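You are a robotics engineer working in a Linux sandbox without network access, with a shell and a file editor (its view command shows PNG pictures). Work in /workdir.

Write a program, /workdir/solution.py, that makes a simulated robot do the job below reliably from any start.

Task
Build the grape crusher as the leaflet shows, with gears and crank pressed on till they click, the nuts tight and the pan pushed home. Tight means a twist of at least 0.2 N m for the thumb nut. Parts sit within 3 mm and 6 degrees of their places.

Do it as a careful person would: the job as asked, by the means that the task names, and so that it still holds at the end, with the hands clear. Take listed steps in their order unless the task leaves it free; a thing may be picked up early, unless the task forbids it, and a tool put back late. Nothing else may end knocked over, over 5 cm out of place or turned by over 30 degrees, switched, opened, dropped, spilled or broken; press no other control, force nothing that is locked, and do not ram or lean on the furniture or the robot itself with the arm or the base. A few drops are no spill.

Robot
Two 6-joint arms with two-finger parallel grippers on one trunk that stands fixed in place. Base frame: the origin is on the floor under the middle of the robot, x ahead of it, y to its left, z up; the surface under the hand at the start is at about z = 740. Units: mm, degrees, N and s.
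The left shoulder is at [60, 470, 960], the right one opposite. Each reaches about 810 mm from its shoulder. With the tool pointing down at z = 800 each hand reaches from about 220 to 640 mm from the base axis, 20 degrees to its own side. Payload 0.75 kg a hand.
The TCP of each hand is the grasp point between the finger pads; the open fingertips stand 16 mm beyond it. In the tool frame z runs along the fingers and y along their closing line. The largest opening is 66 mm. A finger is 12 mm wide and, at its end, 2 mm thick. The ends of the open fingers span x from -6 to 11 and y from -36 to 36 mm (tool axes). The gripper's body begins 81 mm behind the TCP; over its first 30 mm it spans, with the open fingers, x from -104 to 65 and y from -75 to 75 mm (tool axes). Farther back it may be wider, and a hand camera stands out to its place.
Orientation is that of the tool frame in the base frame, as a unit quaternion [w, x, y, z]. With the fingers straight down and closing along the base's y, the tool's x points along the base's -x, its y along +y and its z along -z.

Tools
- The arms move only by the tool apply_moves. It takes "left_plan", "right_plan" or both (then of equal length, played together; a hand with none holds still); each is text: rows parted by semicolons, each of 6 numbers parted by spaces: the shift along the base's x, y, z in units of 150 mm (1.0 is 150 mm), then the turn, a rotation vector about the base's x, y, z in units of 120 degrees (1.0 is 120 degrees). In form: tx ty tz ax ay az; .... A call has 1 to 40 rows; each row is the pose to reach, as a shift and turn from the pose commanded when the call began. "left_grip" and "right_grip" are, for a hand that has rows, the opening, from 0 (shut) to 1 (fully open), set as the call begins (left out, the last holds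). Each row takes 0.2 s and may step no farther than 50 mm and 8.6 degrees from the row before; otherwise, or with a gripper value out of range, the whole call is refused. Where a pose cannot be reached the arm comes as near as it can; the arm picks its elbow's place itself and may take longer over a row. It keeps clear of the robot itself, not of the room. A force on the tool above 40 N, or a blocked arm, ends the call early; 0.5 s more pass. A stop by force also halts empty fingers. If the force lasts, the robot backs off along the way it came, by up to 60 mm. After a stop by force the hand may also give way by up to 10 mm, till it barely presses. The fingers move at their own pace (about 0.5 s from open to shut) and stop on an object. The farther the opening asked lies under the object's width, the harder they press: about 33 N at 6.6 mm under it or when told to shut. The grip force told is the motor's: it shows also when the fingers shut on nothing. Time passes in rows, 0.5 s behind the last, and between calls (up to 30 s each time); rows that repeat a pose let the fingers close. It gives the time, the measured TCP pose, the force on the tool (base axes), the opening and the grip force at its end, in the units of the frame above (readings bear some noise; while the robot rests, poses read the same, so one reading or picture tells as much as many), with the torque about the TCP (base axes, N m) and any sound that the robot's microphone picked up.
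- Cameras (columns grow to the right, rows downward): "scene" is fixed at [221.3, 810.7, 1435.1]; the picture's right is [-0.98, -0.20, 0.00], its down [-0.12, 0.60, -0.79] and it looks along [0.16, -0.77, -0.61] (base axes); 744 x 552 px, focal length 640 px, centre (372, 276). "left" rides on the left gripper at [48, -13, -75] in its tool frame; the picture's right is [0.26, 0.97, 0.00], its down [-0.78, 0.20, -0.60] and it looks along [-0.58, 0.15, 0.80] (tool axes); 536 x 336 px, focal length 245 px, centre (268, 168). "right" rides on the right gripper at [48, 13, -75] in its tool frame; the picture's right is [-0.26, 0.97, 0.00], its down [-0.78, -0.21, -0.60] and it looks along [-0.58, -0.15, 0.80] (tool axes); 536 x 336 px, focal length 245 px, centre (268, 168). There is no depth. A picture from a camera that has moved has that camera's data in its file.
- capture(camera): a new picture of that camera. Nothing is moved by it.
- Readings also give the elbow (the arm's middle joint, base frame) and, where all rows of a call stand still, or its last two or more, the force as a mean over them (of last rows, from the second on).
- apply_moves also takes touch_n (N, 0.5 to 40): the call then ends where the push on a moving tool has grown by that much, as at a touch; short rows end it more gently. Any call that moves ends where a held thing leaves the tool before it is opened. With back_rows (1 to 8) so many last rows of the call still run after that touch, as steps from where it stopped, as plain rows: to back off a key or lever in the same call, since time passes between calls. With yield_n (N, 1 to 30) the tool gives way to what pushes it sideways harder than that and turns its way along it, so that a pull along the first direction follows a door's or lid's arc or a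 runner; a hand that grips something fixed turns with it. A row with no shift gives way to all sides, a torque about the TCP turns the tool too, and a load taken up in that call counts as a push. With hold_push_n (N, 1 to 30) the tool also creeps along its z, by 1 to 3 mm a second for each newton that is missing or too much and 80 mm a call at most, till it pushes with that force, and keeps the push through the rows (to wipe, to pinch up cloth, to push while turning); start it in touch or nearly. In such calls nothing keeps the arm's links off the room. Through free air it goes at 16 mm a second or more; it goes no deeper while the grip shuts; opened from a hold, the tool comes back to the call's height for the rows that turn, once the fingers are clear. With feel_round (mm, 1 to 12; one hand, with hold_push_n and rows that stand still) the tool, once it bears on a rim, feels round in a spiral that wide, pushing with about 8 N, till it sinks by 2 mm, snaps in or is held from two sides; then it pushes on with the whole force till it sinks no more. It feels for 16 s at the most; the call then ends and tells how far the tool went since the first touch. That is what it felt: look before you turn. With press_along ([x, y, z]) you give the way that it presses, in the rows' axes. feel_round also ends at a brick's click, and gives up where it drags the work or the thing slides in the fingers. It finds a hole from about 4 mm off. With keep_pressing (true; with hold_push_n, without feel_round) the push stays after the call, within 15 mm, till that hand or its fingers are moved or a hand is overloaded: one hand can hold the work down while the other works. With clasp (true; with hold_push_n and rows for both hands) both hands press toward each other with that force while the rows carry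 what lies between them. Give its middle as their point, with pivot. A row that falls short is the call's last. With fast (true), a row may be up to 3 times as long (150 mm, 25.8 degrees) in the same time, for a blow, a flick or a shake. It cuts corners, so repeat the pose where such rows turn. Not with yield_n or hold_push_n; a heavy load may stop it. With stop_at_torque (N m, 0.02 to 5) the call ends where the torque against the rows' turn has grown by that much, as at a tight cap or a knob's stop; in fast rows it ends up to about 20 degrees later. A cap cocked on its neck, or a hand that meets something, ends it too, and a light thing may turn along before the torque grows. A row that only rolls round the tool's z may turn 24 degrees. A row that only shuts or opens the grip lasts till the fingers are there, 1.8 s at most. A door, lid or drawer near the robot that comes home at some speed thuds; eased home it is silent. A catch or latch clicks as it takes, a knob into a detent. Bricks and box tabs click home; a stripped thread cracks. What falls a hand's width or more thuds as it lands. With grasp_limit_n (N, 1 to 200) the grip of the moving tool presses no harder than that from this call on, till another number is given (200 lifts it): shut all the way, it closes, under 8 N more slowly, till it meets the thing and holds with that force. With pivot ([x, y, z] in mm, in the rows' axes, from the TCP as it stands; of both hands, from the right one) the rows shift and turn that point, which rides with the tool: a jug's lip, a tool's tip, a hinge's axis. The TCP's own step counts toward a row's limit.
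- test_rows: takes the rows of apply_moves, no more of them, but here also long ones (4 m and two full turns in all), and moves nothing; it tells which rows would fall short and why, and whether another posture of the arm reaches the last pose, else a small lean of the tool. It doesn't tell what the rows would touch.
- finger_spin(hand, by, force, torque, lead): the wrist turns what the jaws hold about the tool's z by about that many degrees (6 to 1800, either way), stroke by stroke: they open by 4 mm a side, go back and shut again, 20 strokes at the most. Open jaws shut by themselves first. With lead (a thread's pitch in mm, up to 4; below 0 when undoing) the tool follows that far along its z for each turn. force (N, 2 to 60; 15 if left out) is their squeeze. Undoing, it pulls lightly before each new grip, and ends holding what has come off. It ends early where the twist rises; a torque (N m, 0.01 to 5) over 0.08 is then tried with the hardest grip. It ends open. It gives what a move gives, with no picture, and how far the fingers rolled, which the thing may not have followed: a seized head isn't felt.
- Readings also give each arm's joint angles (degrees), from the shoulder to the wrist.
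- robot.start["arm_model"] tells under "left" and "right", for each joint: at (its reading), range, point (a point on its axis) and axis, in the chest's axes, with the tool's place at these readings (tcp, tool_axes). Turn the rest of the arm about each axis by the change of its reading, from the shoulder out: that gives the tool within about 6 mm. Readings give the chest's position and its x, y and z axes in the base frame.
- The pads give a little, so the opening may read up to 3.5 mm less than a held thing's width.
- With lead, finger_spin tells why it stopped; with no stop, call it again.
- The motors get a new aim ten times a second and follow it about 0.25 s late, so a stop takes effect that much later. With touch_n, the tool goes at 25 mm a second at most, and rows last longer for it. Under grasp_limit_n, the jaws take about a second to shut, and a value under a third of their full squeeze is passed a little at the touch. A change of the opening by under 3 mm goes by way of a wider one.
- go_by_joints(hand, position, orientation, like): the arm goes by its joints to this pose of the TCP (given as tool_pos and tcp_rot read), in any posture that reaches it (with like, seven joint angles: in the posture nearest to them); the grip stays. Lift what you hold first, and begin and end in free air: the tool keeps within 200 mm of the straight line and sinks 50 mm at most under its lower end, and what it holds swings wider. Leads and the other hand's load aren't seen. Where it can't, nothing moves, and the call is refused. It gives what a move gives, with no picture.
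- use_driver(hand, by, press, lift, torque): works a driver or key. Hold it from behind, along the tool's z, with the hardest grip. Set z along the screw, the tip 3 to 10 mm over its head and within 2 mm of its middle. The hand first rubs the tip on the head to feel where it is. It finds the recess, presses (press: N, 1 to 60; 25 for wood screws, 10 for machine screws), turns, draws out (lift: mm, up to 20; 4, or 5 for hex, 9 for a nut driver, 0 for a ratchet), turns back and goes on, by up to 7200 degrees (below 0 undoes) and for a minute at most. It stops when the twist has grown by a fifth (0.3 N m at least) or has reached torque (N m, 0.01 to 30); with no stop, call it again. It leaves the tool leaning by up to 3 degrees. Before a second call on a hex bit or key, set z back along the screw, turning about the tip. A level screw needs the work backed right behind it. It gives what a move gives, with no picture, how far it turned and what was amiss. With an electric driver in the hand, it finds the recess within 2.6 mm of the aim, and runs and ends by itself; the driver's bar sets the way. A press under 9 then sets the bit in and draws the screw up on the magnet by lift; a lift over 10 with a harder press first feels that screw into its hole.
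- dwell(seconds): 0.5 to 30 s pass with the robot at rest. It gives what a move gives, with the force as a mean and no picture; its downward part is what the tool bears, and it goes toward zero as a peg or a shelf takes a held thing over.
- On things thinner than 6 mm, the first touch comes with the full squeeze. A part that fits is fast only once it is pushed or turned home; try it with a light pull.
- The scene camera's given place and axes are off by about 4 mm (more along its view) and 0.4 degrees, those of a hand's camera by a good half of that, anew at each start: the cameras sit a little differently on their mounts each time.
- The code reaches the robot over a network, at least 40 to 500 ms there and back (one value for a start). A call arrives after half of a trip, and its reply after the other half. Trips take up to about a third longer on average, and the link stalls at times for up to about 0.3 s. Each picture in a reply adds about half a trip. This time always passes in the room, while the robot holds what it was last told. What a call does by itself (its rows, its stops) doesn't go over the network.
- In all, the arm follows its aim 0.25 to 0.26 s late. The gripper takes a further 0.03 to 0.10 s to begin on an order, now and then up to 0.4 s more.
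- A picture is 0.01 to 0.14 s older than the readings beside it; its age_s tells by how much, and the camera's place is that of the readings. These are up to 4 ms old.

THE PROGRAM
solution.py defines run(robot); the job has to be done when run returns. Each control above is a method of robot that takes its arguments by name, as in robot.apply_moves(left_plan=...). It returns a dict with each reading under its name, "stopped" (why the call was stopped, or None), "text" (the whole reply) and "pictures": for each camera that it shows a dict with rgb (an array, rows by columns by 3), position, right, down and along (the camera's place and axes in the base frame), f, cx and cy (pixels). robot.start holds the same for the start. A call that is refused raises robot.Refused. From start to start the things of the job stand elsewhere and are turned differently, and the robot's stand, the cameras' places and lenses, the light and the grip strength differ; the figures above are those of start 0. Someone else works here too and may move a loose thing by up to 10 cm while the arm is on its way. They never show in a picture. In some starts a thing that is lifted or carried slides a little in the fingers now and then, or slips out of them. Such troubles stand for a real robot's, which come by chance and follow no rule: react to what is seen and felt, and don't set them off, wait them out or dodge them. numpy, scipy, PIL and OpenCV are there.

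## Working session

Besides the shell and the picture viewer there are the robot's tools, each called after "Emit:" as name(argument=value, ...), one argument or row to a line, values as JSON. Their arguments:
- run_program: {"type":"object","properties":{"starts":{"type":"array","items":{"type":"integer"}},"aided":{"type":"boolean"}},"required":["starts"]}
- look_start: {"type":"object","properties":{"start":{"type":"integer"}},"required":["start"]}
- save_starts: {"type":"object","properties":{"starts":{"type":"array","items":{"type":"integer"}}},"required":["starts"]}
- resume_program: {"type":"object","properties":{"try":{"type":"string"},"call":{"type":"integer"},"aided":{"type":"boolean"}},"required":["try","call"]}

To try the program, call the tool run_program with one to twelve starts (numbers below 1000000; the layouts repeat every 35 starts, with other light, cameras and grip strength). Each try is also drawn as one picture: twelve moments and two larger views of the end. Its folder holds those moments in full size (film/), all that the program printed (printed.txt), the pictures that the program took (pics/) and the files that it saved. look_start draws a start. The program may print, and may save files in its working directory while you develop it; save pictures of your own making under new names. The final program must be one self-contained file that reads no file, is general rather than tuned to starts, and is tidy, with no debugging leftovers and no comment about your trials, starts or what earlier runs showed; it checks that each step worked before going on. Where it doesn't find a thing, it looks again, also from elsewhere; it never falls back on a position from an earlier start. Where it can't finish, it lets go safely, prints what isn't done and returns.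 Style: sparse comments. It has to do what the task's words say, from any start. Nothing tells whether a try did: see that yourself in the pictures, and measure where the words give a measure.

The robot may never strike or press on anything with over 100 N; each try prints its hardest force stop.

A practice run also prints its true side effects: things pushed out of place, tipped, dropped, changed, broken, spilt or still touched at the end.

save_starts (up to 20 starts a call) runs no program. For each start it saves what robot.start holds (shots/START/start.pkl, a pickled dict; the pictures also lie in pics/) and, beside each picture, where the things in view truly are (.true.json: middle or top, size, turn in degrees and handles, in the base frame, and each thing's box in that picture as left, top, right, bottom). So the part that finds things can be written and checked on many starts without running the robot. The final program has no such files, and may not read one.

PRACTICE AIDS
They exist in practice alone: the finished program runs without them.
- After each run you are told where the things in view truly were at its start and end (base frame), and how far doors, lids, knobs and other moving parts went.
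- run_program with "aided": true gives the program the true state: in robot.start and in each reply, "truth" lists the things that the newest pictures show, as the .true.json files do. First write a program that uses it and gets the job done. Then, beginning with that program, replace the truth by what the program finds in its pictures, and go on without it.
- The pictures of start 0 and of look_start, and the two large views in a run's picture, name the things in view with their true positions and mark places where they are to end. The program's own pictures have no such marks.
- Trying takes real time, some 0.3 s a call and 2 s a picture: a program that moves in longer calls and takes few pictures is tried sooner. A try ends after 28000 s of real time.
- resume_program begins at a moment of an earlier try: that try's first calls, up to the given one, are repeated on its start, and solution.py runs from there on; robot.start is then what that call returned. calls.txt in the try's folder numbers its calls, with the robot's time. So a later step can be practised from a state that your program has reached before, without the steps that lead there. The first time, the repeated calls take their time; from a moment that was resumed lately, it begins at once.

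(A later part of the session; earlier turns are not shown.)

```bash
cd /workdir && cat src/v_core.py && cat tools/dev.py
```

```text
from scipy.spatial import ConvexHull
from scipy import ndimage


def pose(R=None, p=(0, 0, 0)):
    T = np.eye(4)
    if R is not None:
        T[:3, :3] = R
    T[:3, 3] = p
    return T


def inv(T):
    return pose(T[:3, :3].T, -T[:3, :3].T @ T[:3, 3])


def put(T, P):
    return np.asarray(P, float) @ T[:3, :3].T + T[:3, 3]


def unit(v):
    v = np.asarray(v, float)
    return v / np.maximum(np.linalg.norm(v, axis=-1, keepdims=True), 1e-12)


def box(x0, x1, y0, y1, z0, z1):
    return np.array([[x, y, z] for x in (x0, x1) for y in (y0, y1) for z in (z0, z1)], float)


def ring(axis, c, r, n=24, phase=0.0):
    a = (np.arange(n) + phase) * 2 * np.pi / n
    P = np.zeros((n, 3))
    P[:, (axis + 1) % 3], P[:, (axis + 2) % 3] = r * np.cos(a), r * np.sin(a)
    return P + c


def cyl(axis, c, r, a0, a1, n=24):
    e = np.eye(3)[axis]
    return np.vstack([ring(axis, c + a0 * e, r, n), ring(axis, c + a1 * e, r, n)])


class Shape:
    """A union of convex solids with sample points along its edges; marks are outlines drawn on a face."""

    def __init__(self, solids, step, marks=()):
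        self.solids = solids
        self.V = np.vstack(list(solids) + [m for m, _ in marks])
        planes, edges, base = [], [], 0
        for k, S in enumerate(solids):
            hull = ConvexHull(S)
            eq = hull.equations
            planes.append(eq[np.unique(np.round(eq, 4) + 0.0, axis=0, return_index=True)[1]])
            for i, tri in enumerate(hull.simplices):
                for j, o in enumerate(hull.neighbors[i]):
                    if o > i and eq[i, :3] @ eq[o, :3] < 0.9995:
                        a, b = np.delete(tri, j) + base
                        edges.append((a, b, eq[i, :3], eq[o, :3], k))
            base += len(S)
        for M, n in marks:
            edges += [(base + i, base + (i + 1) % len(M), np.array(n, float), np.array(n, float), -1) for i in range(len(M))]
            base += len(M)
        self.first = np.cumsum([0] + [len(p) for p in planes[:-1]])
        self.planes = np.vstack(planes)
        rows = []
        for a, b, n1, n2, k in edges:
            length = np.linalg.norm(self.V[a] - self.V[b])
            m = max(1, round(length / step))
            rows += [(a, b, (i + 0.5) / m, k, length / m, *n1, *n2) for i in range(m)]
        rows = np.array(rows)
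        a, b, t = rows[:, 0].astype(int), rows[:, 1].astype(int), rows[:, 2:3]
        P, n1, n2 = self.V[a] * (1 - t) + self.V[b] * t, rows[:, 5:8], rows[:, 8:11]
        cos = (n1 * n2).sum(1, keepdims=True)
        out = [~self.holds(P + 0.1 * d) for d in (unit(n1 * cos - n2) + 0.3 * n1, unit(n2 * cos - n1) + 0.3 * n2, n1 + n2)]
        mark, convex, hollow = rows[:, 3] < 0, out[0] & out[1] & out[2], (out[0] ^ out[1]) & ~out[2]
        keep = mark | convex | hollow
        self.a, self.b, self.t = a[keep], b[keep], t[keep]
        self.P, self.n1, self.n2 = P[keep], n1[keep], n2[keep]
        self.T = unit(self.V[self.b] - self.V[self.a])
        self.part, self.length = rows[keep, 3].astype(int), rows[keep, 4]
        self.round = ((cos[:, 0] > 0.85) & ~mark)[keep]
        self.hollow = (hollow & ~mark)[keep]
        self.mid = (self.V.min(0) + self.V.max(0)) / 2
        self.radius = np.linalg.norm(self.V - self.mid, axis=1).max()

    def depth(self, P):
        """Roughly the distance of each point from the shape, below zero inside."""
        return np.maximum.reduceat(P @ self.planes[:, :3].T + self.planes[:, 3], self.first, axis=1).min(1)

    def holds(self, P):
        return self.depth(P) < 0

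    def hides(self, eye, P, grow=-0.05):
        d0 = self.planes[:, :3] @ eye + self.planes[:, 3] - grow
        rate = (P - eye) @ self.planes[:, :3].T
        rate[np.abs(rate) < 1e-9] = -1e-9
        t = -d0 / rate
        enter = np.maximum.reduceat(np.where(rate < 0, t, 0.0), self.first, axis=1)
        leave = np.minimum.reduceat(np.where(rate > 0, t, 1.0), self.first, axis=1)
        return (enter < leave).any(1)

    def seen(self, eye):
        """Indices of the edge samples in sight from eye, and which of them lie on an outline."""
        f1, f2 = (((eye - self.P) * n).sum(1) > 0 for n in (self.n1, self.n2))
        i = np.flatnonzero(np.where(self.round, f1 ^ f2, f1 | f2))
        i = i[~self.hides(eye, self.P[i])]
        return i, (f1 ^ f2)[i] & ~self.hollow[i]


class View:
    """A picture with its camera's pose (camera to base)."""

    def __init__(self, pic):
        self.rgb = np.asarray(pic['rgb'])
        self.f, self.c = pic['f'], np.array([pic['cx'] - 0.5, pic['cy'] - 0.5])
        U, _, Vt = np.linalg.svd(np.array([pic['right'], pic['down'], pic['along']], float).T)
        self.T = pose(U @ Vt, pic['position'])
        self.h, self.w = self.rgb.shape[:2]
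        self.free = np.ones((self.h, self.w), bool)
        self.img = cv2.GaussianBlur(self.rgb.astype(np.float32), (0, 0), 0.6)

    def pixel(self, Q):
        return Q[..., :2] / np.maximum(Q[..., 2:], 1.0) * self.f + self.c

    def project(self, P):
        return self.pixel(put(inv(self.T), P))

    def rays(self, uv):
        uv = (np.asarray(uv, float) - self.c) / self.f
        return np.concatenate([uv, np.ones_like(uv[..., :1])], -1) @ self.T[:3, :3].T

    def on_plane(self, uv, z):
        d = self.rays(uv)
        return self.T[:3, 3] + d * ((z - self.T[2, 3]) / d[..., 2:])

    def clear(self, uv, margin=2):
        u, v = np.rint(uv[..., 0]).astype(int), np.rint(uv[..., 1]).astype(int)
        inside = (u >= margin) & (u < self.w - margin) & (v >= margin) & (v < self.h - margin)
        return inside & self.free[np.clip(v, 0, self.h - 1), np.clip(u, 0, self.w - 1)]

    def sample(self, uv, img=None):
        uv = uv.astype(np.float32)
        return cv2.remap(self.img if img is None else img, uv[..., 0], uv[..., 1], cv2.INTER_LINEAR, borderMode=cv2.BORDER_REPLICATE)


def find_edges(view, uv, normal, reach, keep=3):
    """Along each normal, the offsets in pixels and the strengths of the strongest steps in colour."""
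    s = np.arange(-reach - 1.5, reach + 1.6, 0.5)
    line = uv[:, None] + normal[:, None] * s[:, None]
    side = normal[:, None, ::-1] * [1, -1]
    strip = sum(view.sample(line + side * k) for k in (-1.2, 0, 1.2)) / 3
    step = np.linalg.norm(strip[:, 3:] - strip[:, :-3], axis=2)
    step /= np.sqrt((strip[:, 3:] + strip[:, :-3]).mean(2) / 200 + 0.15)
    a, b, c = step[:, :-2], step[:, 1:-1], step[:, 2:]
    at = (s[2:-3] + 0.25) + 0.25 * (a - c) / np.minimum(a - 2 * b + c, -1e-6)
    peak = (b > a) & (b >= c) & view.clear(line[:, 2:-3])
    power = np.where(peak, b * b / (b * b + 14.0 ** 2) * (0.7 + 0.3 * np.minimum(b / 60, 1)), 0)
    best = np.argsort(-power, axis=1)[:, :keep]
    return np.clip(np.take_along_axis(at, best, 1), -99, 99), np.take_along_axis(power, best, 1)


def nearest_edge(error, power, sigma):
    """Each sample's likely edge offset, and how far to trust it."""
    like = power ** 2 * np.exp(-0.5 * (error / sigma) ** 2)
    total = like.sum(1)
    return (like * error).sum(1) / (total + 1e-12), total / (total + 0.08)
import pickle,sys,os
sys.path.insert(0,'/workdir/tools')
exec(open('/workdir/src/x_base.py').read())
exec(open('/workdir/src/v_core.py').read())
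from PIL import Image, ImageDraw
from scipy.optimize import least_squares
np.set_printoptions(precision=2,suppress=True,linewidth=170)
def load(f):
    r=pickle.load(open(f,'rb')); v=View(r); v.rec=r; v.name=f.split('/')[-1]; v.T0=v.T.copy()
    if r['cam']!='scene':
        h=r['cam']; v.hand=h; v.width=r['read'][h+'_gripper_width']; v.q=np.delete(r['read'][h+'_joint angles'],2)
        g=v.rgb.max(2).astype(float)
    return v
def overlay(v,items,s=3,crop=None,flip=False):
    im=Image.fromarray(v.rgb).resize((v.w*s,v.h*s),Image.BICUBIC); d=ImageDraw.Draw(im)
    for sh,T in items:
        C=inv(v.T)@T; i,o=sh.seen(inv(C)[:3,3])
        a=v.pixel(put(C,sh.P[i]-sh.T[i]*sh.length[i,None]*.25)); b=v.pixel(put(C,sh.P[i]+sh.T[i]*sh.length[i,None]*.25))
        ok=v.clear(a)
        for p,q,k in zip((a+.5)*s-.5,(b+.5)*s-.5,ok): d.line((*p,*q),fill=(255,0,255) if k else (0,200,255))
    if crop is not None: im=im.crop([int(x*s) for x in crop])
    return im.rotate(180) if flip else im
def sheet(ims,out,cols):
    w=max(i.width for i in ims); h=max(i.height for i in ims)
    W=Image.new('RGB',(w*cols,h*((len(ims)+cols-1)//cols)))
    for i,im in enumerate(ims): W.paste(im,((i%cols)*w,(i//cols)*h))
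    W.save(out)
def quickmask(vs):
    for h in ('left','right'):
        L=[v for v in vs if getattr(v,'hand',None)==h]
        if not L: continue
        f=f'/workdir/v/mask_{h}.npy'
        if not os.path.exists(f):
            A=np.array([v.rgb for v in L]).astype(float)
            m=(np.percentile(A.max(3),85,axis=0)<110)
            np.save(f,m)
        m=np.load(f)
        m=cv2.dilate(cv2.morphologyEx(m.astype(np.uint8),cv2.MORPH_OPEN,np.ones((3,3))),np.ones((7,7)))>0
        for v in L: v.free=~m
def dimfit(build,P0,views,Ts,sched=(6,4,3,2,1.5,1,.8,.7),fixed=(),step=3,pw=.3,cw=(.05,.02),verbose=True):
    "build(p)->(solids,marks). Ts: object pose for each view (refined). returns p, Ts"
    ks=[k for k in P0 if k not in fixed]; p=dict(P0); Ts=[T.copy() for T in Ts]
    for sg in sched:
        so,mk=build(p); sh=Shape(so,step,mk); obs=[]
        for v,T in zip(views,Ts):
            C=inv(v.T)@T; i,o=sh.seen(inv(C)[:3,3])
            uv=v.pixel(put(C,sh.P[i])); tg=v.pixel(put(C,sh.P[i]+.1*sh.T[i]))-uv
            ok=v.clear(uv)&(np.linalg.norm(tg,axis=1)>.02); i,uv,tg=i[ok],uv[ok],unit(tg[ok])
            n=tg[:,::-1]*[1,-1]; at,pw_=find_edges(v,uv,n,max(3,round(2.5*sg)))
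            e,w=nearest_edge(at,pw_,sg); obs.append((i,uv+n*e[:,None],n,np.sqrt(w)/sg))
        def pts(x):
            q=dict(p); q.update(zip(ks,x)); so,mk=build(q); V=np.vstack(list(so)+[m for m,_ in mk]); return V[sh.a]*(1-sh.t)+V[sh.b]*sh.t
        x0=np.array([p[k] for k in ks],float); P=pts(x0); dP=[(pts(x0+.01*e)-P)/.01 for e in np.eye(len(ks))]
        N=len(ks)+6*len(views); H=np.zeros((N,N)); g=np.zeros(N); rs=[]
        for j,(v,T,(i,tu,n,w)) in enumerate(zip(views,Ts,obs)):
            C=inv(v.T)@T
            f=lambda P,C=C:((v.pixel(put(C,P))-tu)*n).sum(1)*w
            r=f(P[i]); J=np.zeros((len(i),N))
            for k in range(len(ks)): J[:,k]=(f(P[i]+.01*dP[k][i])-r)/.01
            for k in range(6):
                e=np.eye(6)[k]*.01; J[:,len(ks)+6*j+k]=(f(P[i],C@pose(rmat(e[:3]),e[3:]))-r)/.01
            H+=J.T@J; g+=J.T@r; rs.append(np.mean(w*sg))
        D=np.r_[np.full(len(ks),pw**2*(1 if sg<3.5 else 30)),np.tile(np.repeat(cw,3),len(views))]
        dx=-np.linalg.solve(H+np.diag(D),g)
        for k,d_ in zip(ks,dx): p[k]+=d_
        for j in range(len(views)):
            e=dx[len(ks)+6*j:][:6]; Ts[j]=Ts[j]@pose(rmat(e[:3]),e[3:])
    if verbose: print({k:round(float(v),2) for k,v in p.items()},np.array(rs))
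    return p,Ts
def toolT(v): return pose(qmat(v.rec['read'][v.hand+'_tcp_rot']),v.rec['read'][v.hand+'_tool_pos'])
```

```bash
cd /workdir && cat tools/b2.py && cat tools/b3.py && cat tools/b5.py && cat tools/mont.py tools/grid.py tools/truth.py tools/crop.py && cat src/e1.py && ls runs/006_start0
```

```text
exec(open('/workdir/tools/dev.py').read())
import glob
d='runs/006_start0/'
A=[load(f) for f in sorted(glob.glob(d+'*.pkl'))]; quickmask(A)
V=[v for v in A if v.name[0]=='f']
def prism(poly,axis,a0,a1):
    return np.array([np.insert(np.array(q,float),axis,a) for q in poly for a in (a0,a1)])
def build(p):
    W,X,Xi,H,sz,A_,B_,c,ch,oy,oz,bz=[p[k] for k in 'W X Xi H sz A B c ch oy oz bz'.split()]
    S=[box(p['bx0'],p['bx0']+158,-100,100,0,bz)]
    for s in (-1,1):
        for t in (-1,1):
            S.append(prism([(t*W,sz),(t*A_,sz),(t*A_,H-ch),(t*(A_+c),H),(t*W,H)],0,s*Xi,s*X))
            S.append(cyl(2,np.array([s*p['sx'],t*p['sy'],0]),p['sr'],H,142,16))
        S.append(prism([(-B_,sz),(B_,sz),(B_,H-ch),(B_-c,H),(c-B_,H),(-B_,H-ch)],0,s*Xi,s*X))
        S.append(box(-Xi,Xi,s*W,s*p['Wi'],bz,H))
        S.append(prism([(-X,s*W),(-X,s*(oy+p['oc'])),(-X+p['od'],s*oy),(-Xi,s*oy),(-Xi,s*W)],2,bz,oz))
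        S.append(box(-Xi,Xi,s*oy,s*p['gy'],bz,p['gz']))
    S+=[box(Xi,X,-W,W,bz,sz),box(-X,-Xi,-W,W,oz,sz)]
    return S,[]
P0=dict(W=92,Wi=84,X=57,Xi=45.3,H=116.4,sx=51,sy=81.6,sr=3,A=31.5,B=11.2,c=1.8,ch=3,sz=88.3,oy=46,oc=2,od=3,gy=51,gz=52,oz=57,bz=8,bx0=-94.5)
F=pose(None,[480.5,-50,740])
Ts=[]
for v in V:
    Tt=toolT(v); E=rmat([3.5,1.6,-4]); Tn=pose(E@Tt[:3,:3],Tt[:3,3]); v.T=Tn@inv(Tt)@v.T0; Ts.append(F)
p,Ts=dimfit(build,P0,V,Ts,sched=(12,10,8,8,6,6,5,4,4,3,3,2,2),fixed=list(P0),step=4)
p,Ts=dimfit(build,P0,V,Ts,sched=(3,2,2,1.5,1.5,1,1,.8,.8,.7,.7,.7))
sh=Shape(build(p)[0],3)
F=pose(None,[465-p['bx0']-79,-50,740])
for v,T in zip(V,Ts):
    cam=F@inv(T)@v.T; Tt=toolT(v); Tr=cam@inv(v.T0)@Tt
    print(v.name,v.q,'dp',Tr[:3,3]-Tt[:3,3],'rot base',rvec(Tr[:3,:3]@Tt[:3,:3].T),'rot tool',rvec(Tt[:3,:3].T@Tr[:3,:3]))
sheet([overlay(V[i],[(sh,Ts[i])],3,(100,0,420,280)) for i in (4,6,8,10)],'v/a.png',2)
src=open('/workdir/tools/b2.py').read().split("P0=dict")[0]; exec(src)
P0=dict(W=92,Wi=84,X=56,Xi=44,H=115,sx=50,sy=80,sr=2.6,A=31.5,B=10.5,c=1.2,ch=2.5,sz=87,oy=45.5,oc=2,od=3,gy=51,gz=57,oz=57,bz=9,bx0=-92)
F=pose(None,[478,-50,740])
Ts=[]
for v in V:
    Tt=toolT(v); E=rmat([3.9,1.7,-3.8]); Tn=pose(E@Tt[:3,:3],Tt[:3,3]+[-3,0,3]); v.T=Tn@inv(Tt)@v.T0; Ts.append(F)
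p,Ts=dimfit(build,P0,V,Ts,sched=(12,10,8,8,6,6,5,4,4,3,3,2,2,1.5,1,1,.7,.7),fixed=list(P0),step=4)
cams=[F@inv(T)@v.T for v,T in zip(V,Ts)][:12]; V=V[:12]
pickle.dump([(v.name,c) for v,c in zip(V,cams)],open('v/cams.pkl','wb'))
def res(x,mode):
    r=[]
    for v,c in zip(V,cams):
        Tt=toolT(v); q=ik('right',Tt[:3,3],Tt[:3,:3],near=v.q,reach=605.9)
        p_,R_=fk('right',q+x[:6]); T=pose(rmat(x[15:18]),x[6:9])@pose(R_,p_-shoulder('right')); T[:3,3]+=shoulder('right')
        M=inv(Tt)@v.T0@pose(rmat(x[9:12]),x[12:15])
        e=inv(c)@T@M; tcp=inv(M)[:3,3]
        r+=list(rvec(e[:3,:3])*3)+list(put(e,tcp)-tcp)
    return np.r_[r,x[:6]*.05,x[6:9]*mode[0],x[9:12]*1,x[12:15]*.1,x[15:18]*mode[1]]
for mode in ((.005,50),(50,50),(.005,.01)):
    s=least_squares(res,np.zeros(18),args=(mode,)); print(s.x.reshape(-1,3).tolist() and s.x); r=res(s.x,mode)[:72].reshape(-1,6); print(r.std(0)/[3,3,3,1,1,1])
exec(open('/workdir/tools/dev.py').read())
V={k:load(f'runs/007_start2/g{k}.pkl') for k in ('100','050','025','000')}
for k,v in V.items(): v.T=inv(toolT(v))@v.T0
print(V['100'].T)
def tri(obs,s):
    def res(P): return np.concatenate([V[k].project(P+[0,s*V[k].width/2,0])-(np.array(uv)/1.8-.5) for k,uv in obs.items()])
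    r=least_squares(res,np.zeros(3)); return r.x,np.abs(r.fun).max()
print('A',tri({'100':(338,236),'050':(407,223),'025':(442,213),'000':(477,203)},-1))
print('B',tri({'100':(361,268),'050':(424,257),'025':(457,248)},-1))
print("A'",tri({'100':(630,168),'050':(554,185),'025':(515,194)},1))
print("hole tip",tri({'100':(328,304),'050':(402,288),'025':(439,280)},-1))
print("hole tip'",tri({'100':(664,228),'050':(576,247)},1))
print("hole corner",tri({'100':(49,510),'050':(196,474),'025':(280,468)},-1))
print("hole kink",tri({'100':(183,452),'050':(300,435)},-1))
print("lug corner",tri({'050':(783,437),'025':(657,451),'000':(532,466)},1))
print("lug corner2",tri({'025':(964,399),'000':(806,434)},1))
print("lug top",tri({'025':(833,219),'000':(705,243)},1))
print("lug top in",tri({'050':(694,256),'025':(584,279),'000':(487,300)},1))
print("lugL corner",tri({'025':(72,545),'000':(168,532)},-1))
def jac(h,q):
    p,R=fk(h,q); J=np.zeros((6,6))
    for j in range(6):
        p1,R1=fk(h,q+np.eye(6)[j]*.01); J[:3,j]=(p1-p)/.01; J[3:,j]=rvec(R1@R.T)/.01
    return J
import re
for f in ('runs/006_start0/printed.txt','runs/007_start1/printed.txt','runs/007_start3/printed.txt'):
  for h in SIDE:
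    E=[];Tq=[];Q=[]
    for l in open(f):
        if not l.startswith(h+' '): continue
        g=[np.array([float(x) for x in re.split('[ ,]+',s.strip())]) for s in re.findall(r'\[(.*?)\]',l)]
        c,ep,er,F,T,q=g; p,R=fk(h,q); J=jac(h,q)
        E.append(np.linalg.solve(J,np.r_[ep,er])); Tq.append(J[:3].T@F*180/np.pi/1000+J[3:].T@T); Q.append(q)
    if not E: continue
    E=np.array(E);Tq=np.array(Tq); print(f,h,len(E))
    for j in range(6):
        a=np.polyfit(E[:,j],Tq[:,j],1); print(' j',j,'k Nm/rad %.1f'%(a[0]*57.3),'e0 %.2f'%(-a[1]/a[0]),'corr %.2f'%np.corrcoef(E[:,j],Tq[:,j])[0,1],'e pct',np.percentile(E[:,j],[3,25,50,75,97]),'tau',np.percentile(Tq[:,j],[3,50,97]))
import sys
from PIL import Image, ImageDraw
# usage: mont.py out scale cols flip files...
o=sys.argv[1]; s=float(sys.argv[2]); cols=int(sys.argv[3]); flip=int(sys.argv[4]); fs=sys.argv[5:]
ims=[]
for f in fs:
    im=Image.open(f).convert('RGB')
    if flip and im.width==536: im=im.rotate(180)
    im=im.resize((int(im.width*s),int(im.height*s)),Image.LANCZOS)
    ImageDraw.Draw(im).text((3,3),f.split('/')[-1],fill=(255,0,255))
    ims.append(im)
w=max(i.width for i in ims); h=max(i.height for i in ims)
W=Image.new('RGB',(w*cols,h*((len(ims)+cols-1)//cols)))
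for i,im in enumerate(ims): W.paste(im,((i%cols)*w,(i//cols)*h))
W.save(o)
import sys
from PIL import Image, ImageDraw
# grid.py out scale file l t r b [file l t r b ...]  (original pixel coordinates, ticks every 10 px)
o=sys.argv[1]; s=int(sys.argv[2]); a=sys.argv[3:]
ims=[]
for i in range(0,len(a),5):
    l,t,r,b=map(int,a[i+1:i+5])
    im=Image.open(a[i]).convert('RGB').crop((l,t,r,b)).resize(((r-l)*s,(b-t)*s),Image.BICUBIC)
    d=ImageDraw.Draw(im)
    for x in range((l+19)//20*20,r,20):
        d.text(((x-l)*s+2,0),str(x),fill=(255,0,255))
        for y in range((t+19)//20*20,b,20):
            d.rectangle(((x-l)*s-1,(y-t)*s-1,(x-l)*s+1,(y-t)*s+1),fill=(255,0,255))
    for y in range((t+19)//20*20,b,20): d.text((0,(y-t)*s+2),str(y),fill=(255,0,255))
    ims.append(im)
cols=max(1,1950//max(i.width for i in ims)); w=max(i.width for i in ims); h=max(i.height for i in ims)
cols=min(cols,len(ims))
W=Image.new('RGB',(w*cols,h*((len(ims)+cols-1)//cols)))
for i,im in enumerate(ims): W.paste(im,((i%cols)*w,(i//cols)*h))
W.save(o)
import json,glob
def truth(n):
    T={}
    for c in ('scene','left','right'):
        for t in json.load(open(f'/workdir/shots/{n}/pics/000_{c}.true.json'))['things']:
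            T[(t['name'],tuple(t['centre']))]=t
    return list(T.values())
import sys
from PIL import Image
p=sys.argv[1]; l,t,r,b=map(int,sys.argv[2:6]); s=float(sys.argv[6]); o=sys.argv[7]
im=Image.open(p).convert('RGB').crop((l,t,r,b)); im=im.resize((int(im.width*s),int(im.height*s)),Image.LANCZOS); im.save(o)

def run(robot):
    x = X(robot); L = []
    x.rep = lambda *a: None
    def rec(tag):
        L.append((tag, h, x.cmd[h], x.pose(h), x.last[h + '_force'], x.last[h + '_wrist_torque'], x.last['time'], x.q(h)))
    h = 'right'
    for tag, p, R in (('far', [520, -130, 960.], toolR(40, 30, 0)), ('near', [330, -330, 900.], DOWN)):
        Q = Rot.from_matrix(R).as_quat()
        x.call('go_by_joints', hand=h, position=list(p), orientation=[Q[3], Q[0], Q[1], Q[2]]); x.cmd[h] = (np.array(p), R); rec('gbj')
        x.call('dwell', seconds=1); rec('dwell')
        q = ik(h, p, R)
        for d in [.5, 1, 1.5, 2, 2.5, 2, 1.5, 1, .5, 0, -.5, -1, -1.5, -2, -1.5, -1, -.5, 0, .5, 1]:
            x.play(h, [fk(h, q + d * np.array([1, 1, -1, 1, 1, 1]))] * 2); rec(tag)
        for d in [5, 5, 5, -5, -5, -5]:
            x.play(h, [fk(h, q + d * np.array([1, 1, -1, 1, 1, 1]) * s) for s in ((.5, 1) if len(L[-1][0]) < 9 else (1,))][-1:] if abs(d) < 0 else [fk(h, ik(h, *x.cmd[h]) * .5 + .5 * (q + d * np.array([.5, .5, -.5, .5, .5, .5]))), fk(h, q + d * np.array([.5, .5, -.5, .5, .5, .5]))]); rec('step')
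    x.go(h, [290, -330, 800], DOWN, right_grip=0.0)
    for z in [775, 765, 760, 755, 750, 745, 740, 735, 730, 725, 720, 730, 740, 750, 760, 800]:
        x.line(h, [290, -330, z], DOWN); rec('press')
    pickle.dump(L, open('log.pkl', 'wb'))
Lblk00.pkl
Lblk00.png
Lblk01.pkl
Lblk01.png
Lblk02.pkl
Lblk02.png
Lblk03.pkl
Lblk03.png
Lblk04.pkl
Lblk04.png
Lblk05.pkl
Lblk05.png
Lblk06.pkl
Lblk06.png
Lcrank00.pkl
Lcrank00.png
Lcrank01.pkl
Lcrank01.png
Lcrank02.pkl
Lcrank02.png
Lcrank03.pkl
Lcrank03.png
Lcrank04.pkl
Lcrank04.png
Lcrank05.pkl
Lcrank05.png
Lhop00.pkl
Lhop00.png
Lhop01.pkl
Lhop01.png
Lhop02.pkl
Lhop02.png
Lhop03.pkl
Lhop03.png
Lpan00.pkl
Lpan00.png
Lpan01.pkl
Lpan01.png
Lpan02.pkl
Lpan02.png
Lpan03.pkl
Lpan03.png
Lpan04.pkl
Lpan04.png
bar00.pkl
bar00.png
bar01.pkl
bar01.png
bar02.pkl
bar02.png
bar03.pkl
bar03.png
bar200.pkl
bar200.png
blk00.pkl
blk00.png
calls.txt
f00.pkl
f00.png
f01.pkl
f01.png
f02.pkl
f02.png
f03.pkl
f03.png
f04.pkl
f04.png
f05.pkl
f05.png
f06.pkl
f06.png
f07.pkl
f07.png
f08.pkl
f08.png
f09.pkl
f09.png
f10.pkl
f10.png
f11.pkl
f11.png
f12.pkl
f12.png
film
film.png
gear00.pkl
gear00.png
gear01.pkl
gear01.png
gear02.pkl
gear02.png
gear03.pkl
gear03.png
gear04.pkl
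gear04.png
gear05.pkl
gear05.png
half.pkl
half.png
nut00.pkl
nut00.png
nut01.pkl
nut01.png
pics
printed.txt
rol00.pkl
rol00.png
rol01.pkl
rol01.png
rol02.pkl
rol02.png
rol03.pkl
rol03.png
rol04.pkl
rol04.png
shut.pkl
shut.png
solution.py
```

View /workdir/start0/pics/000_scene.png

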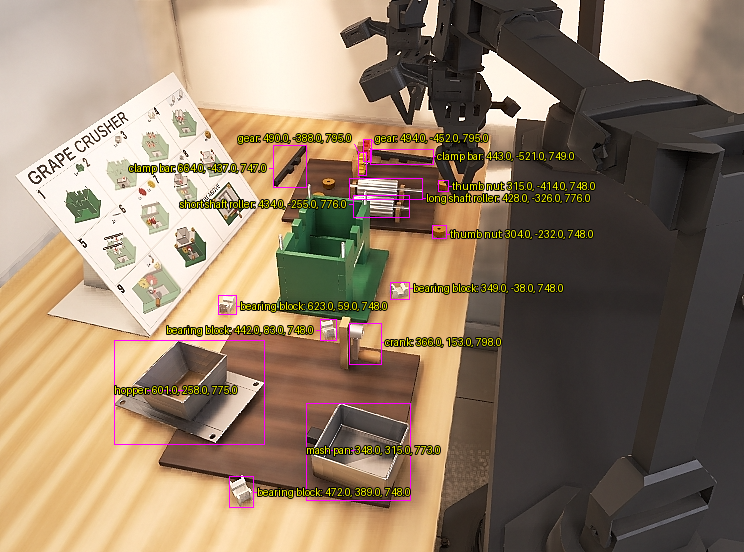

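```bash
cd /workdir && d=runs/006_start0 && python tools/mont.py v/a.png 1.0 3 1 $d/Lblk0[0-6].png $d/blk00.png $d/f05.png && python tools/mont.py v/b.png 1.0 3 1 $d/rol0[0-4].png $d/gear0[0-5].png $d/nut00.png
```

```text
(no output)
```

View /workdir/v/a.png

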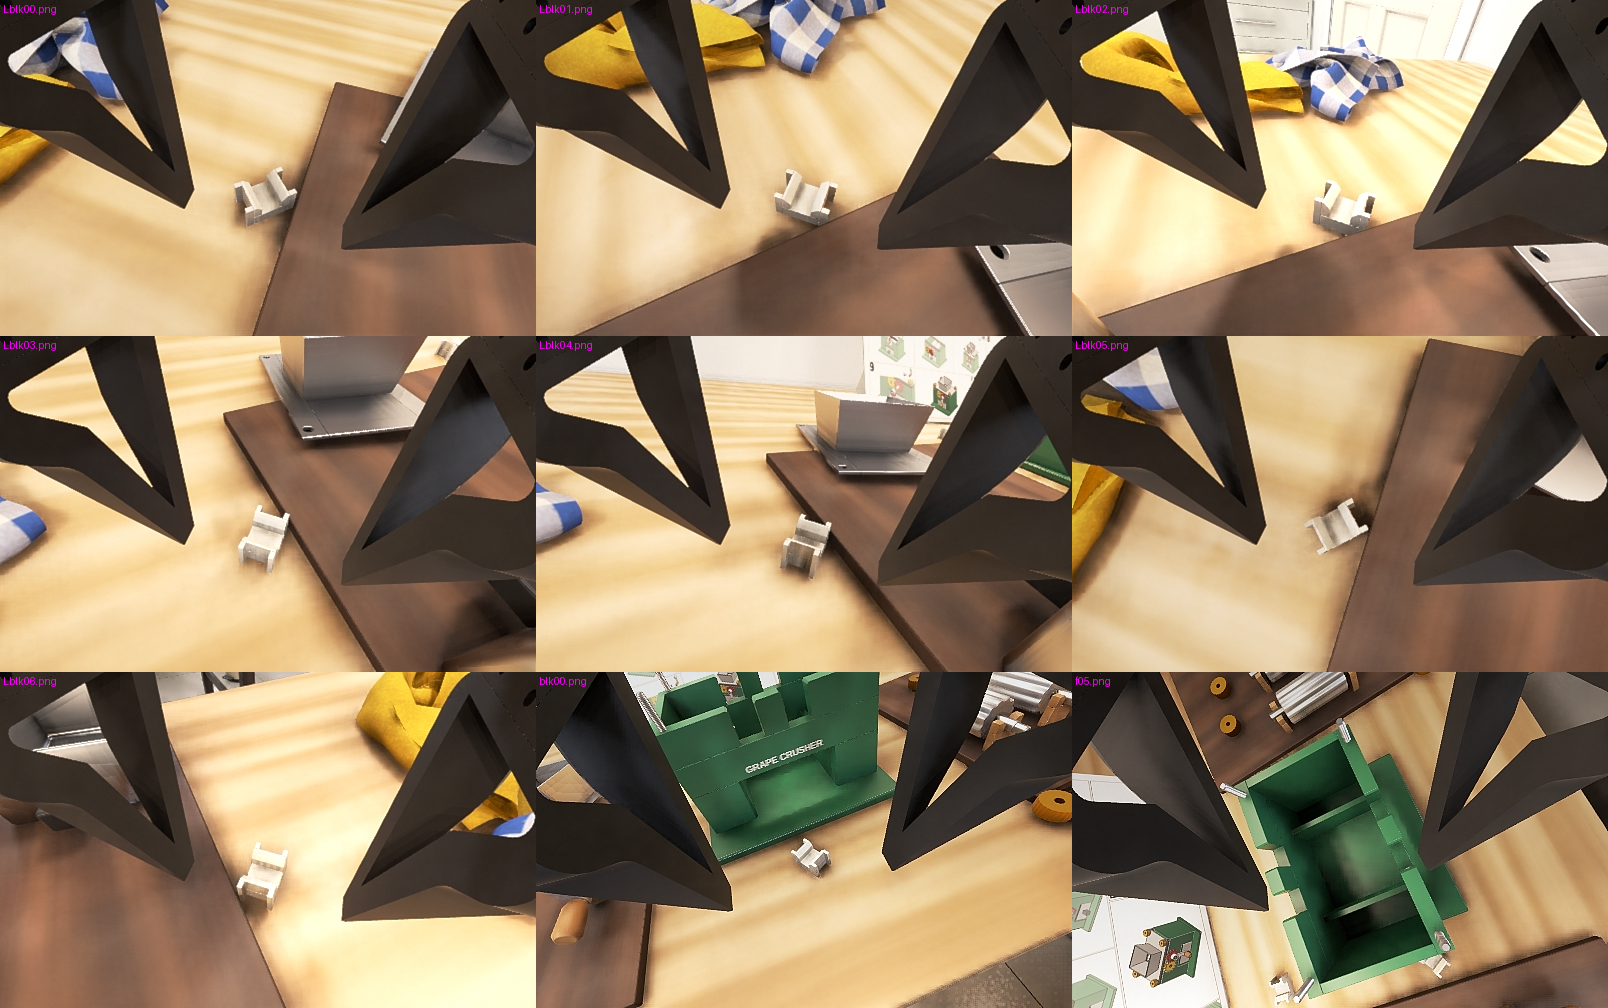

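View /workdir/v/b.png

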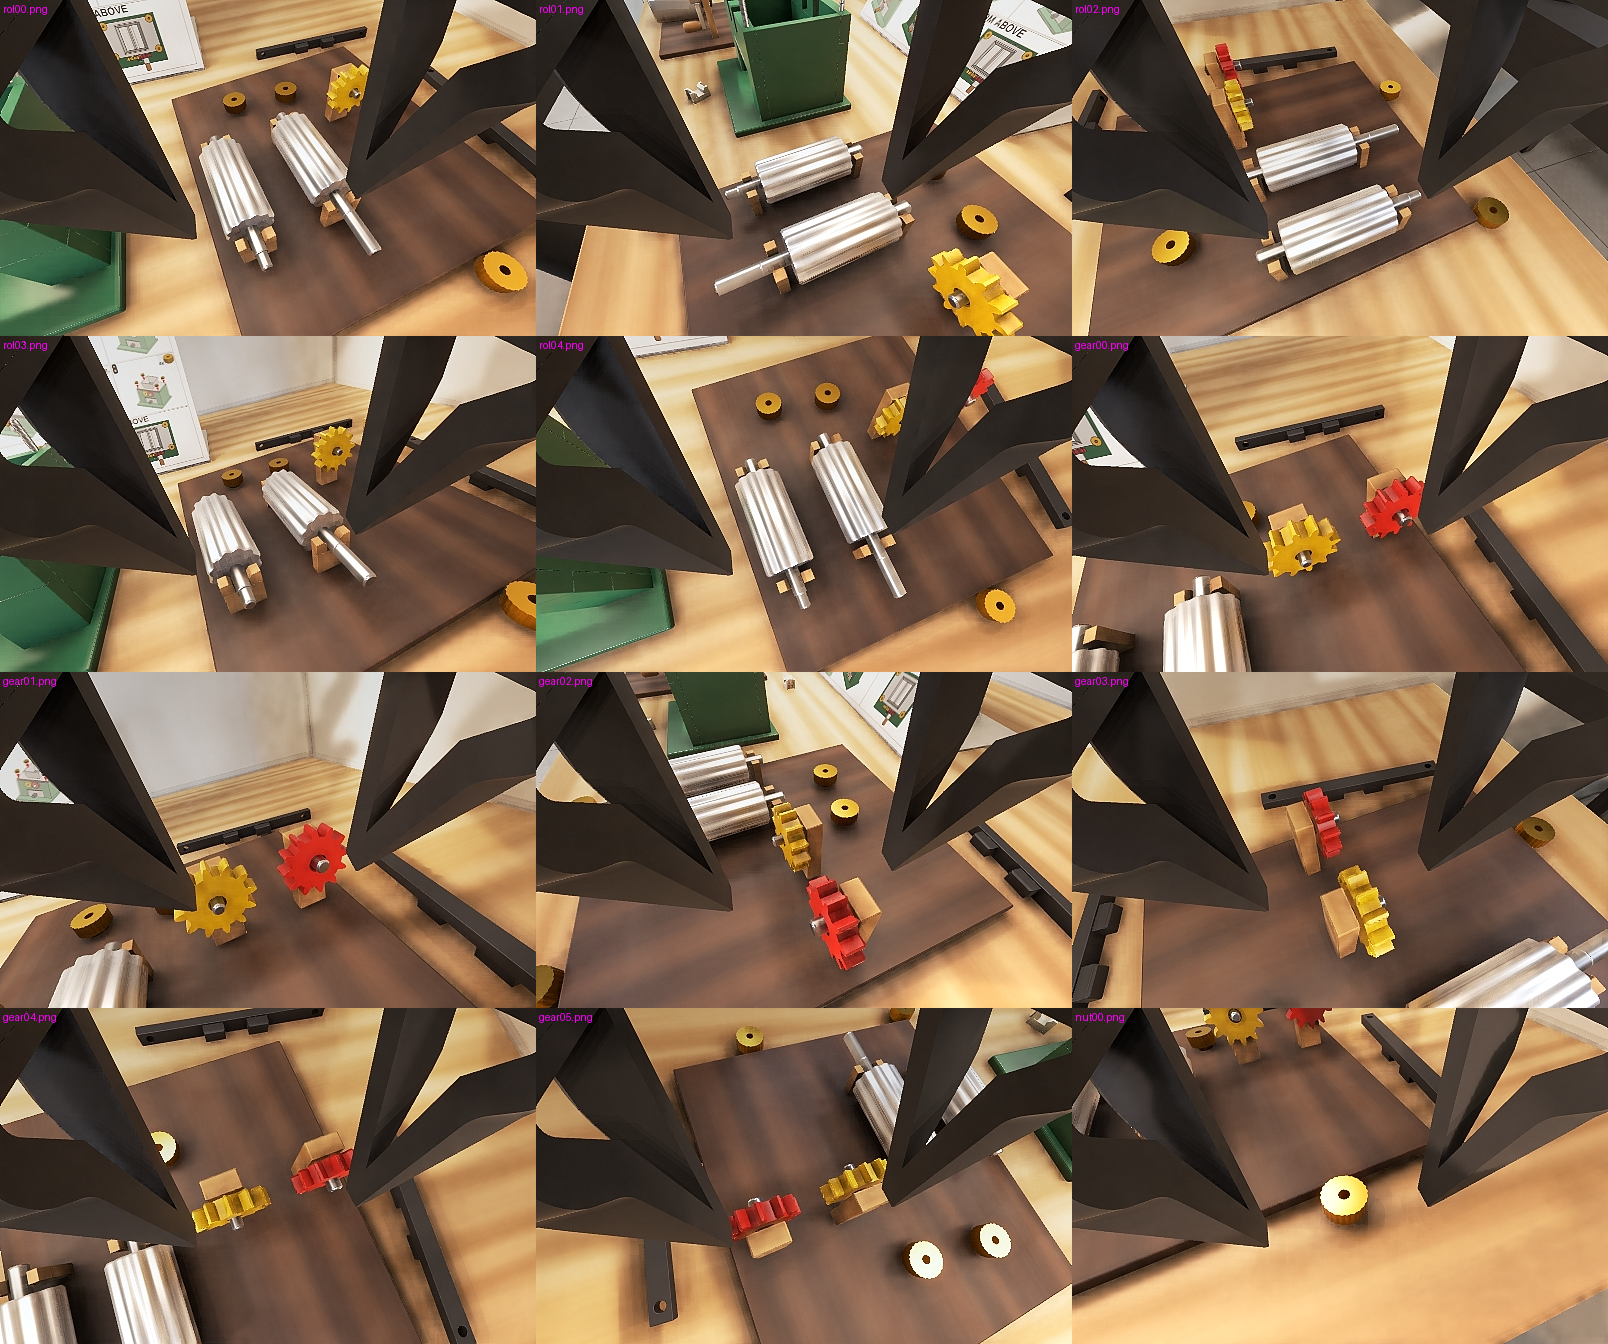

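```bash
cd /workdir && d=runs/006_start0 && python tools/mont.py v/a.png 1.0 3 1 $d/Lpan0[0-4].png $d/Lhop0[0-3].png $d/Lcrank0[0-5].png
```

```text
(no output)
```

View /workdir/v/a.png

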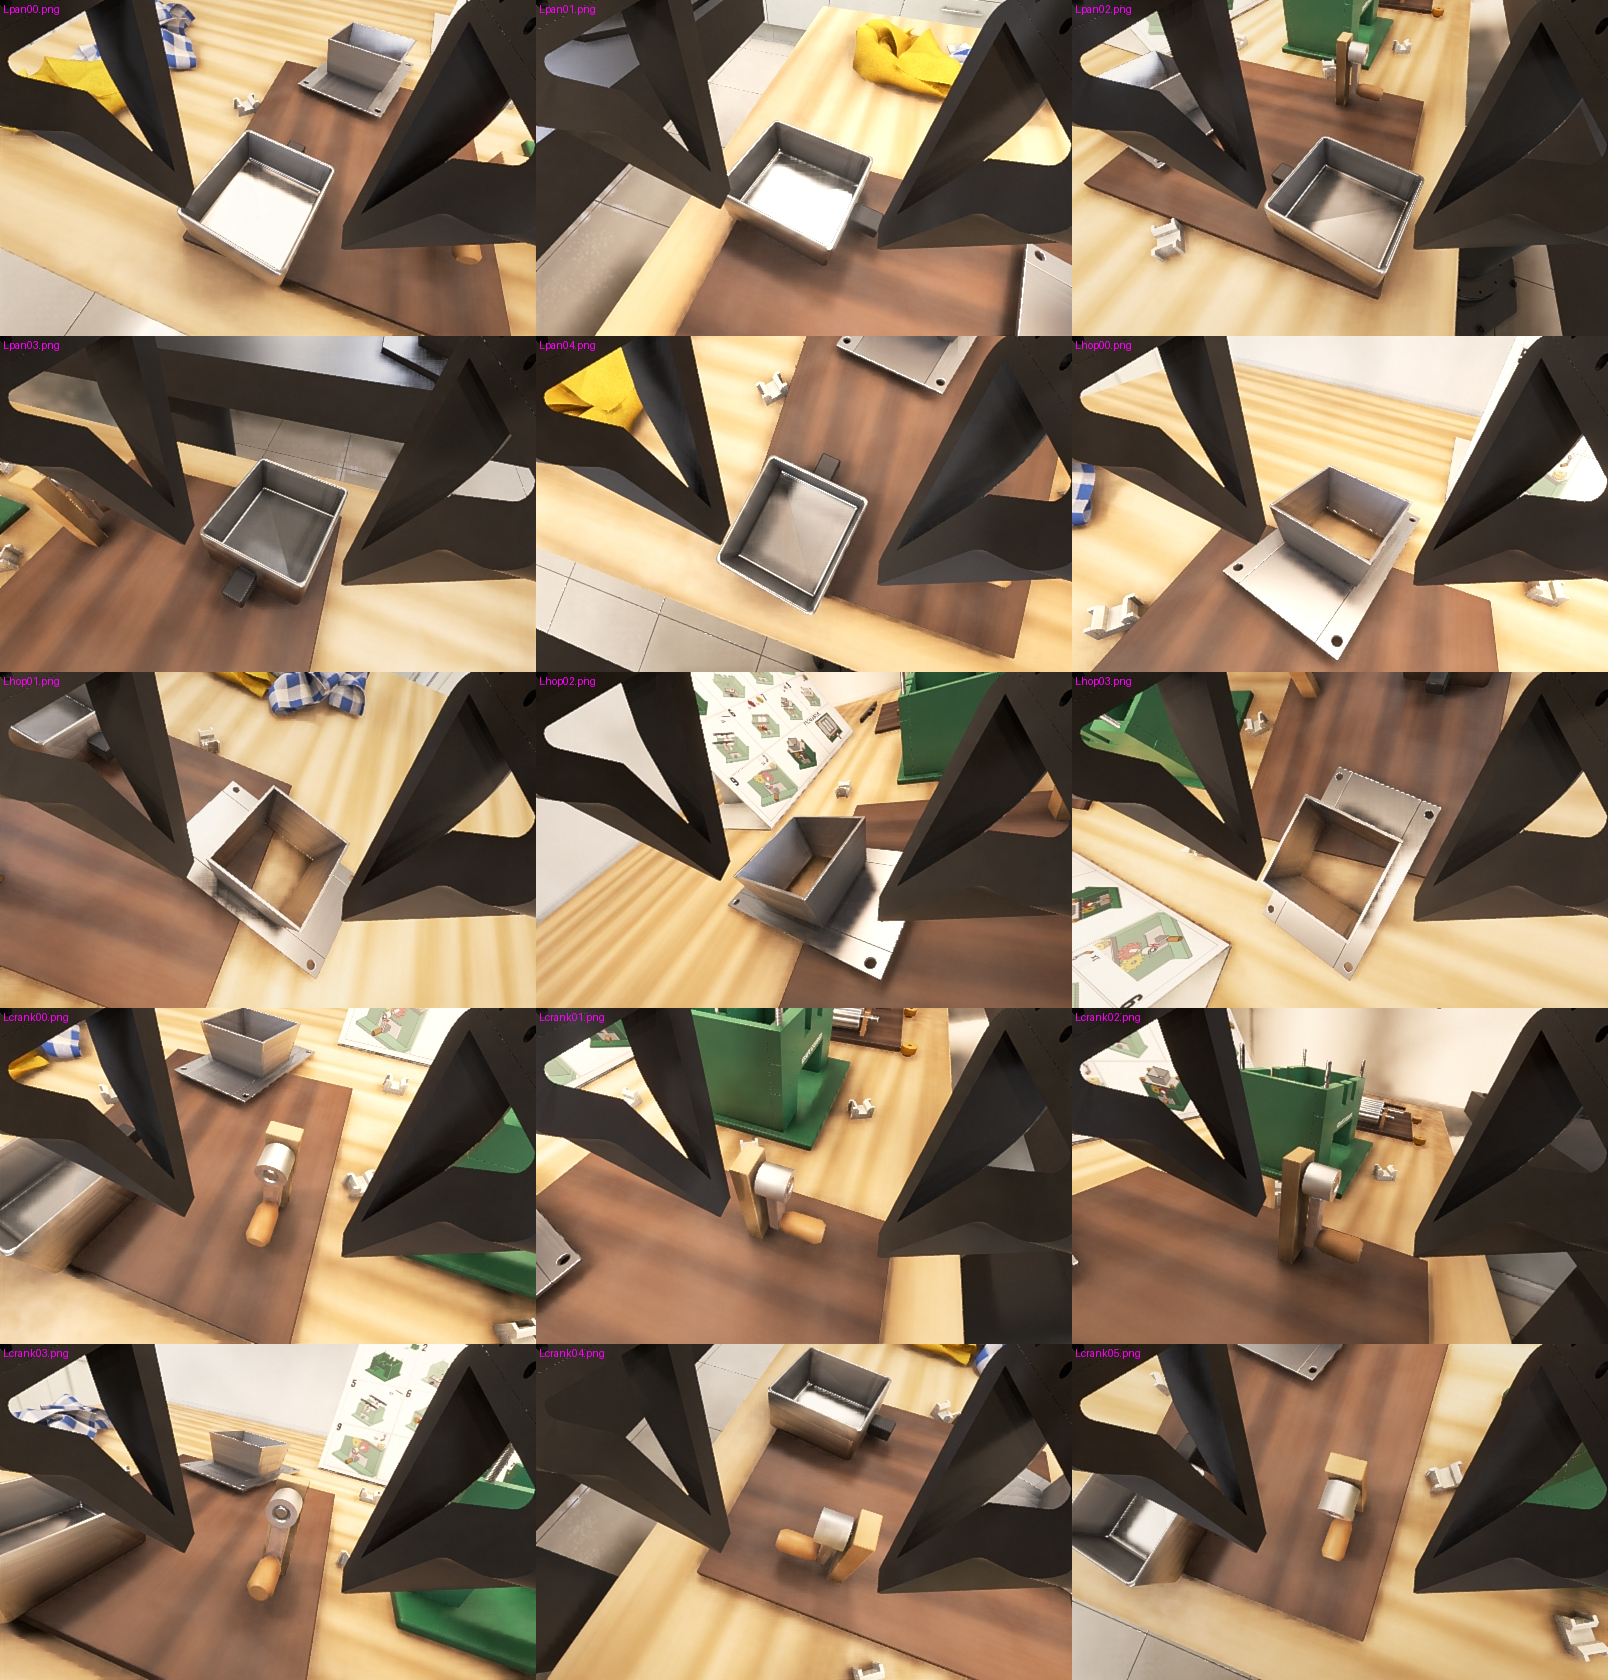

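```bash
cd /workdir && cat > tools/zoom.py <<'E'
import sys
from PIL import Image, ImageDraw
# zoom.py out scale cols half  file cx cy ... (coordinates in the flipped picture)
o=sys.argv[1]; s=int(sys.argv[2]); cols=int(sys.argv[3]); hf=int(sys.argv[4]); a=sys.argv[5:]
ims=[]
for i in range(0,len(a),3):
    im=Image.open(a[i]).convert('RGB')
    if im.width==536: im=im.rotate(180)
    x,y=int(a[i+1]),int(a[i+2])
    im=im.crop((x-hf,y-hf,x+hf,y+hf)).resize((2*hf*s,2*hf*s),Image.BICUBIC)
    ImageDraw.Draw(im).text((3,3),a[i].split('/')[-1],fill=(255,0,255)); ims.append(im)
w=ims[0].width
W=Image.new('RGB',(w*cols,w*((len(ims)+cols-1)//cols)))
for i,im in enumerate(ims): W.paste(im,((i%cols)*w,(i//cols)*w))
W.save(o)
E
d=runs/006_start0; python tools/zoom.py v/a.png 5 4 40 $d/rol00.png 258 245 $d/rol00.png 355 225 $d/rol01.png 210 270 $d/rol02.png 325 200 $d/rol03.png 240 250 $d/rol03.png 350 220 $d/gear01.png 218 230 $d/gear01.png 315 190 $d/Lcrank03.png 278 180 $d/Lblk02.png 270 208 $d/Lblk04.png 270 210 $d/Lblk05.png 265 190
```

```text
(no output)
```

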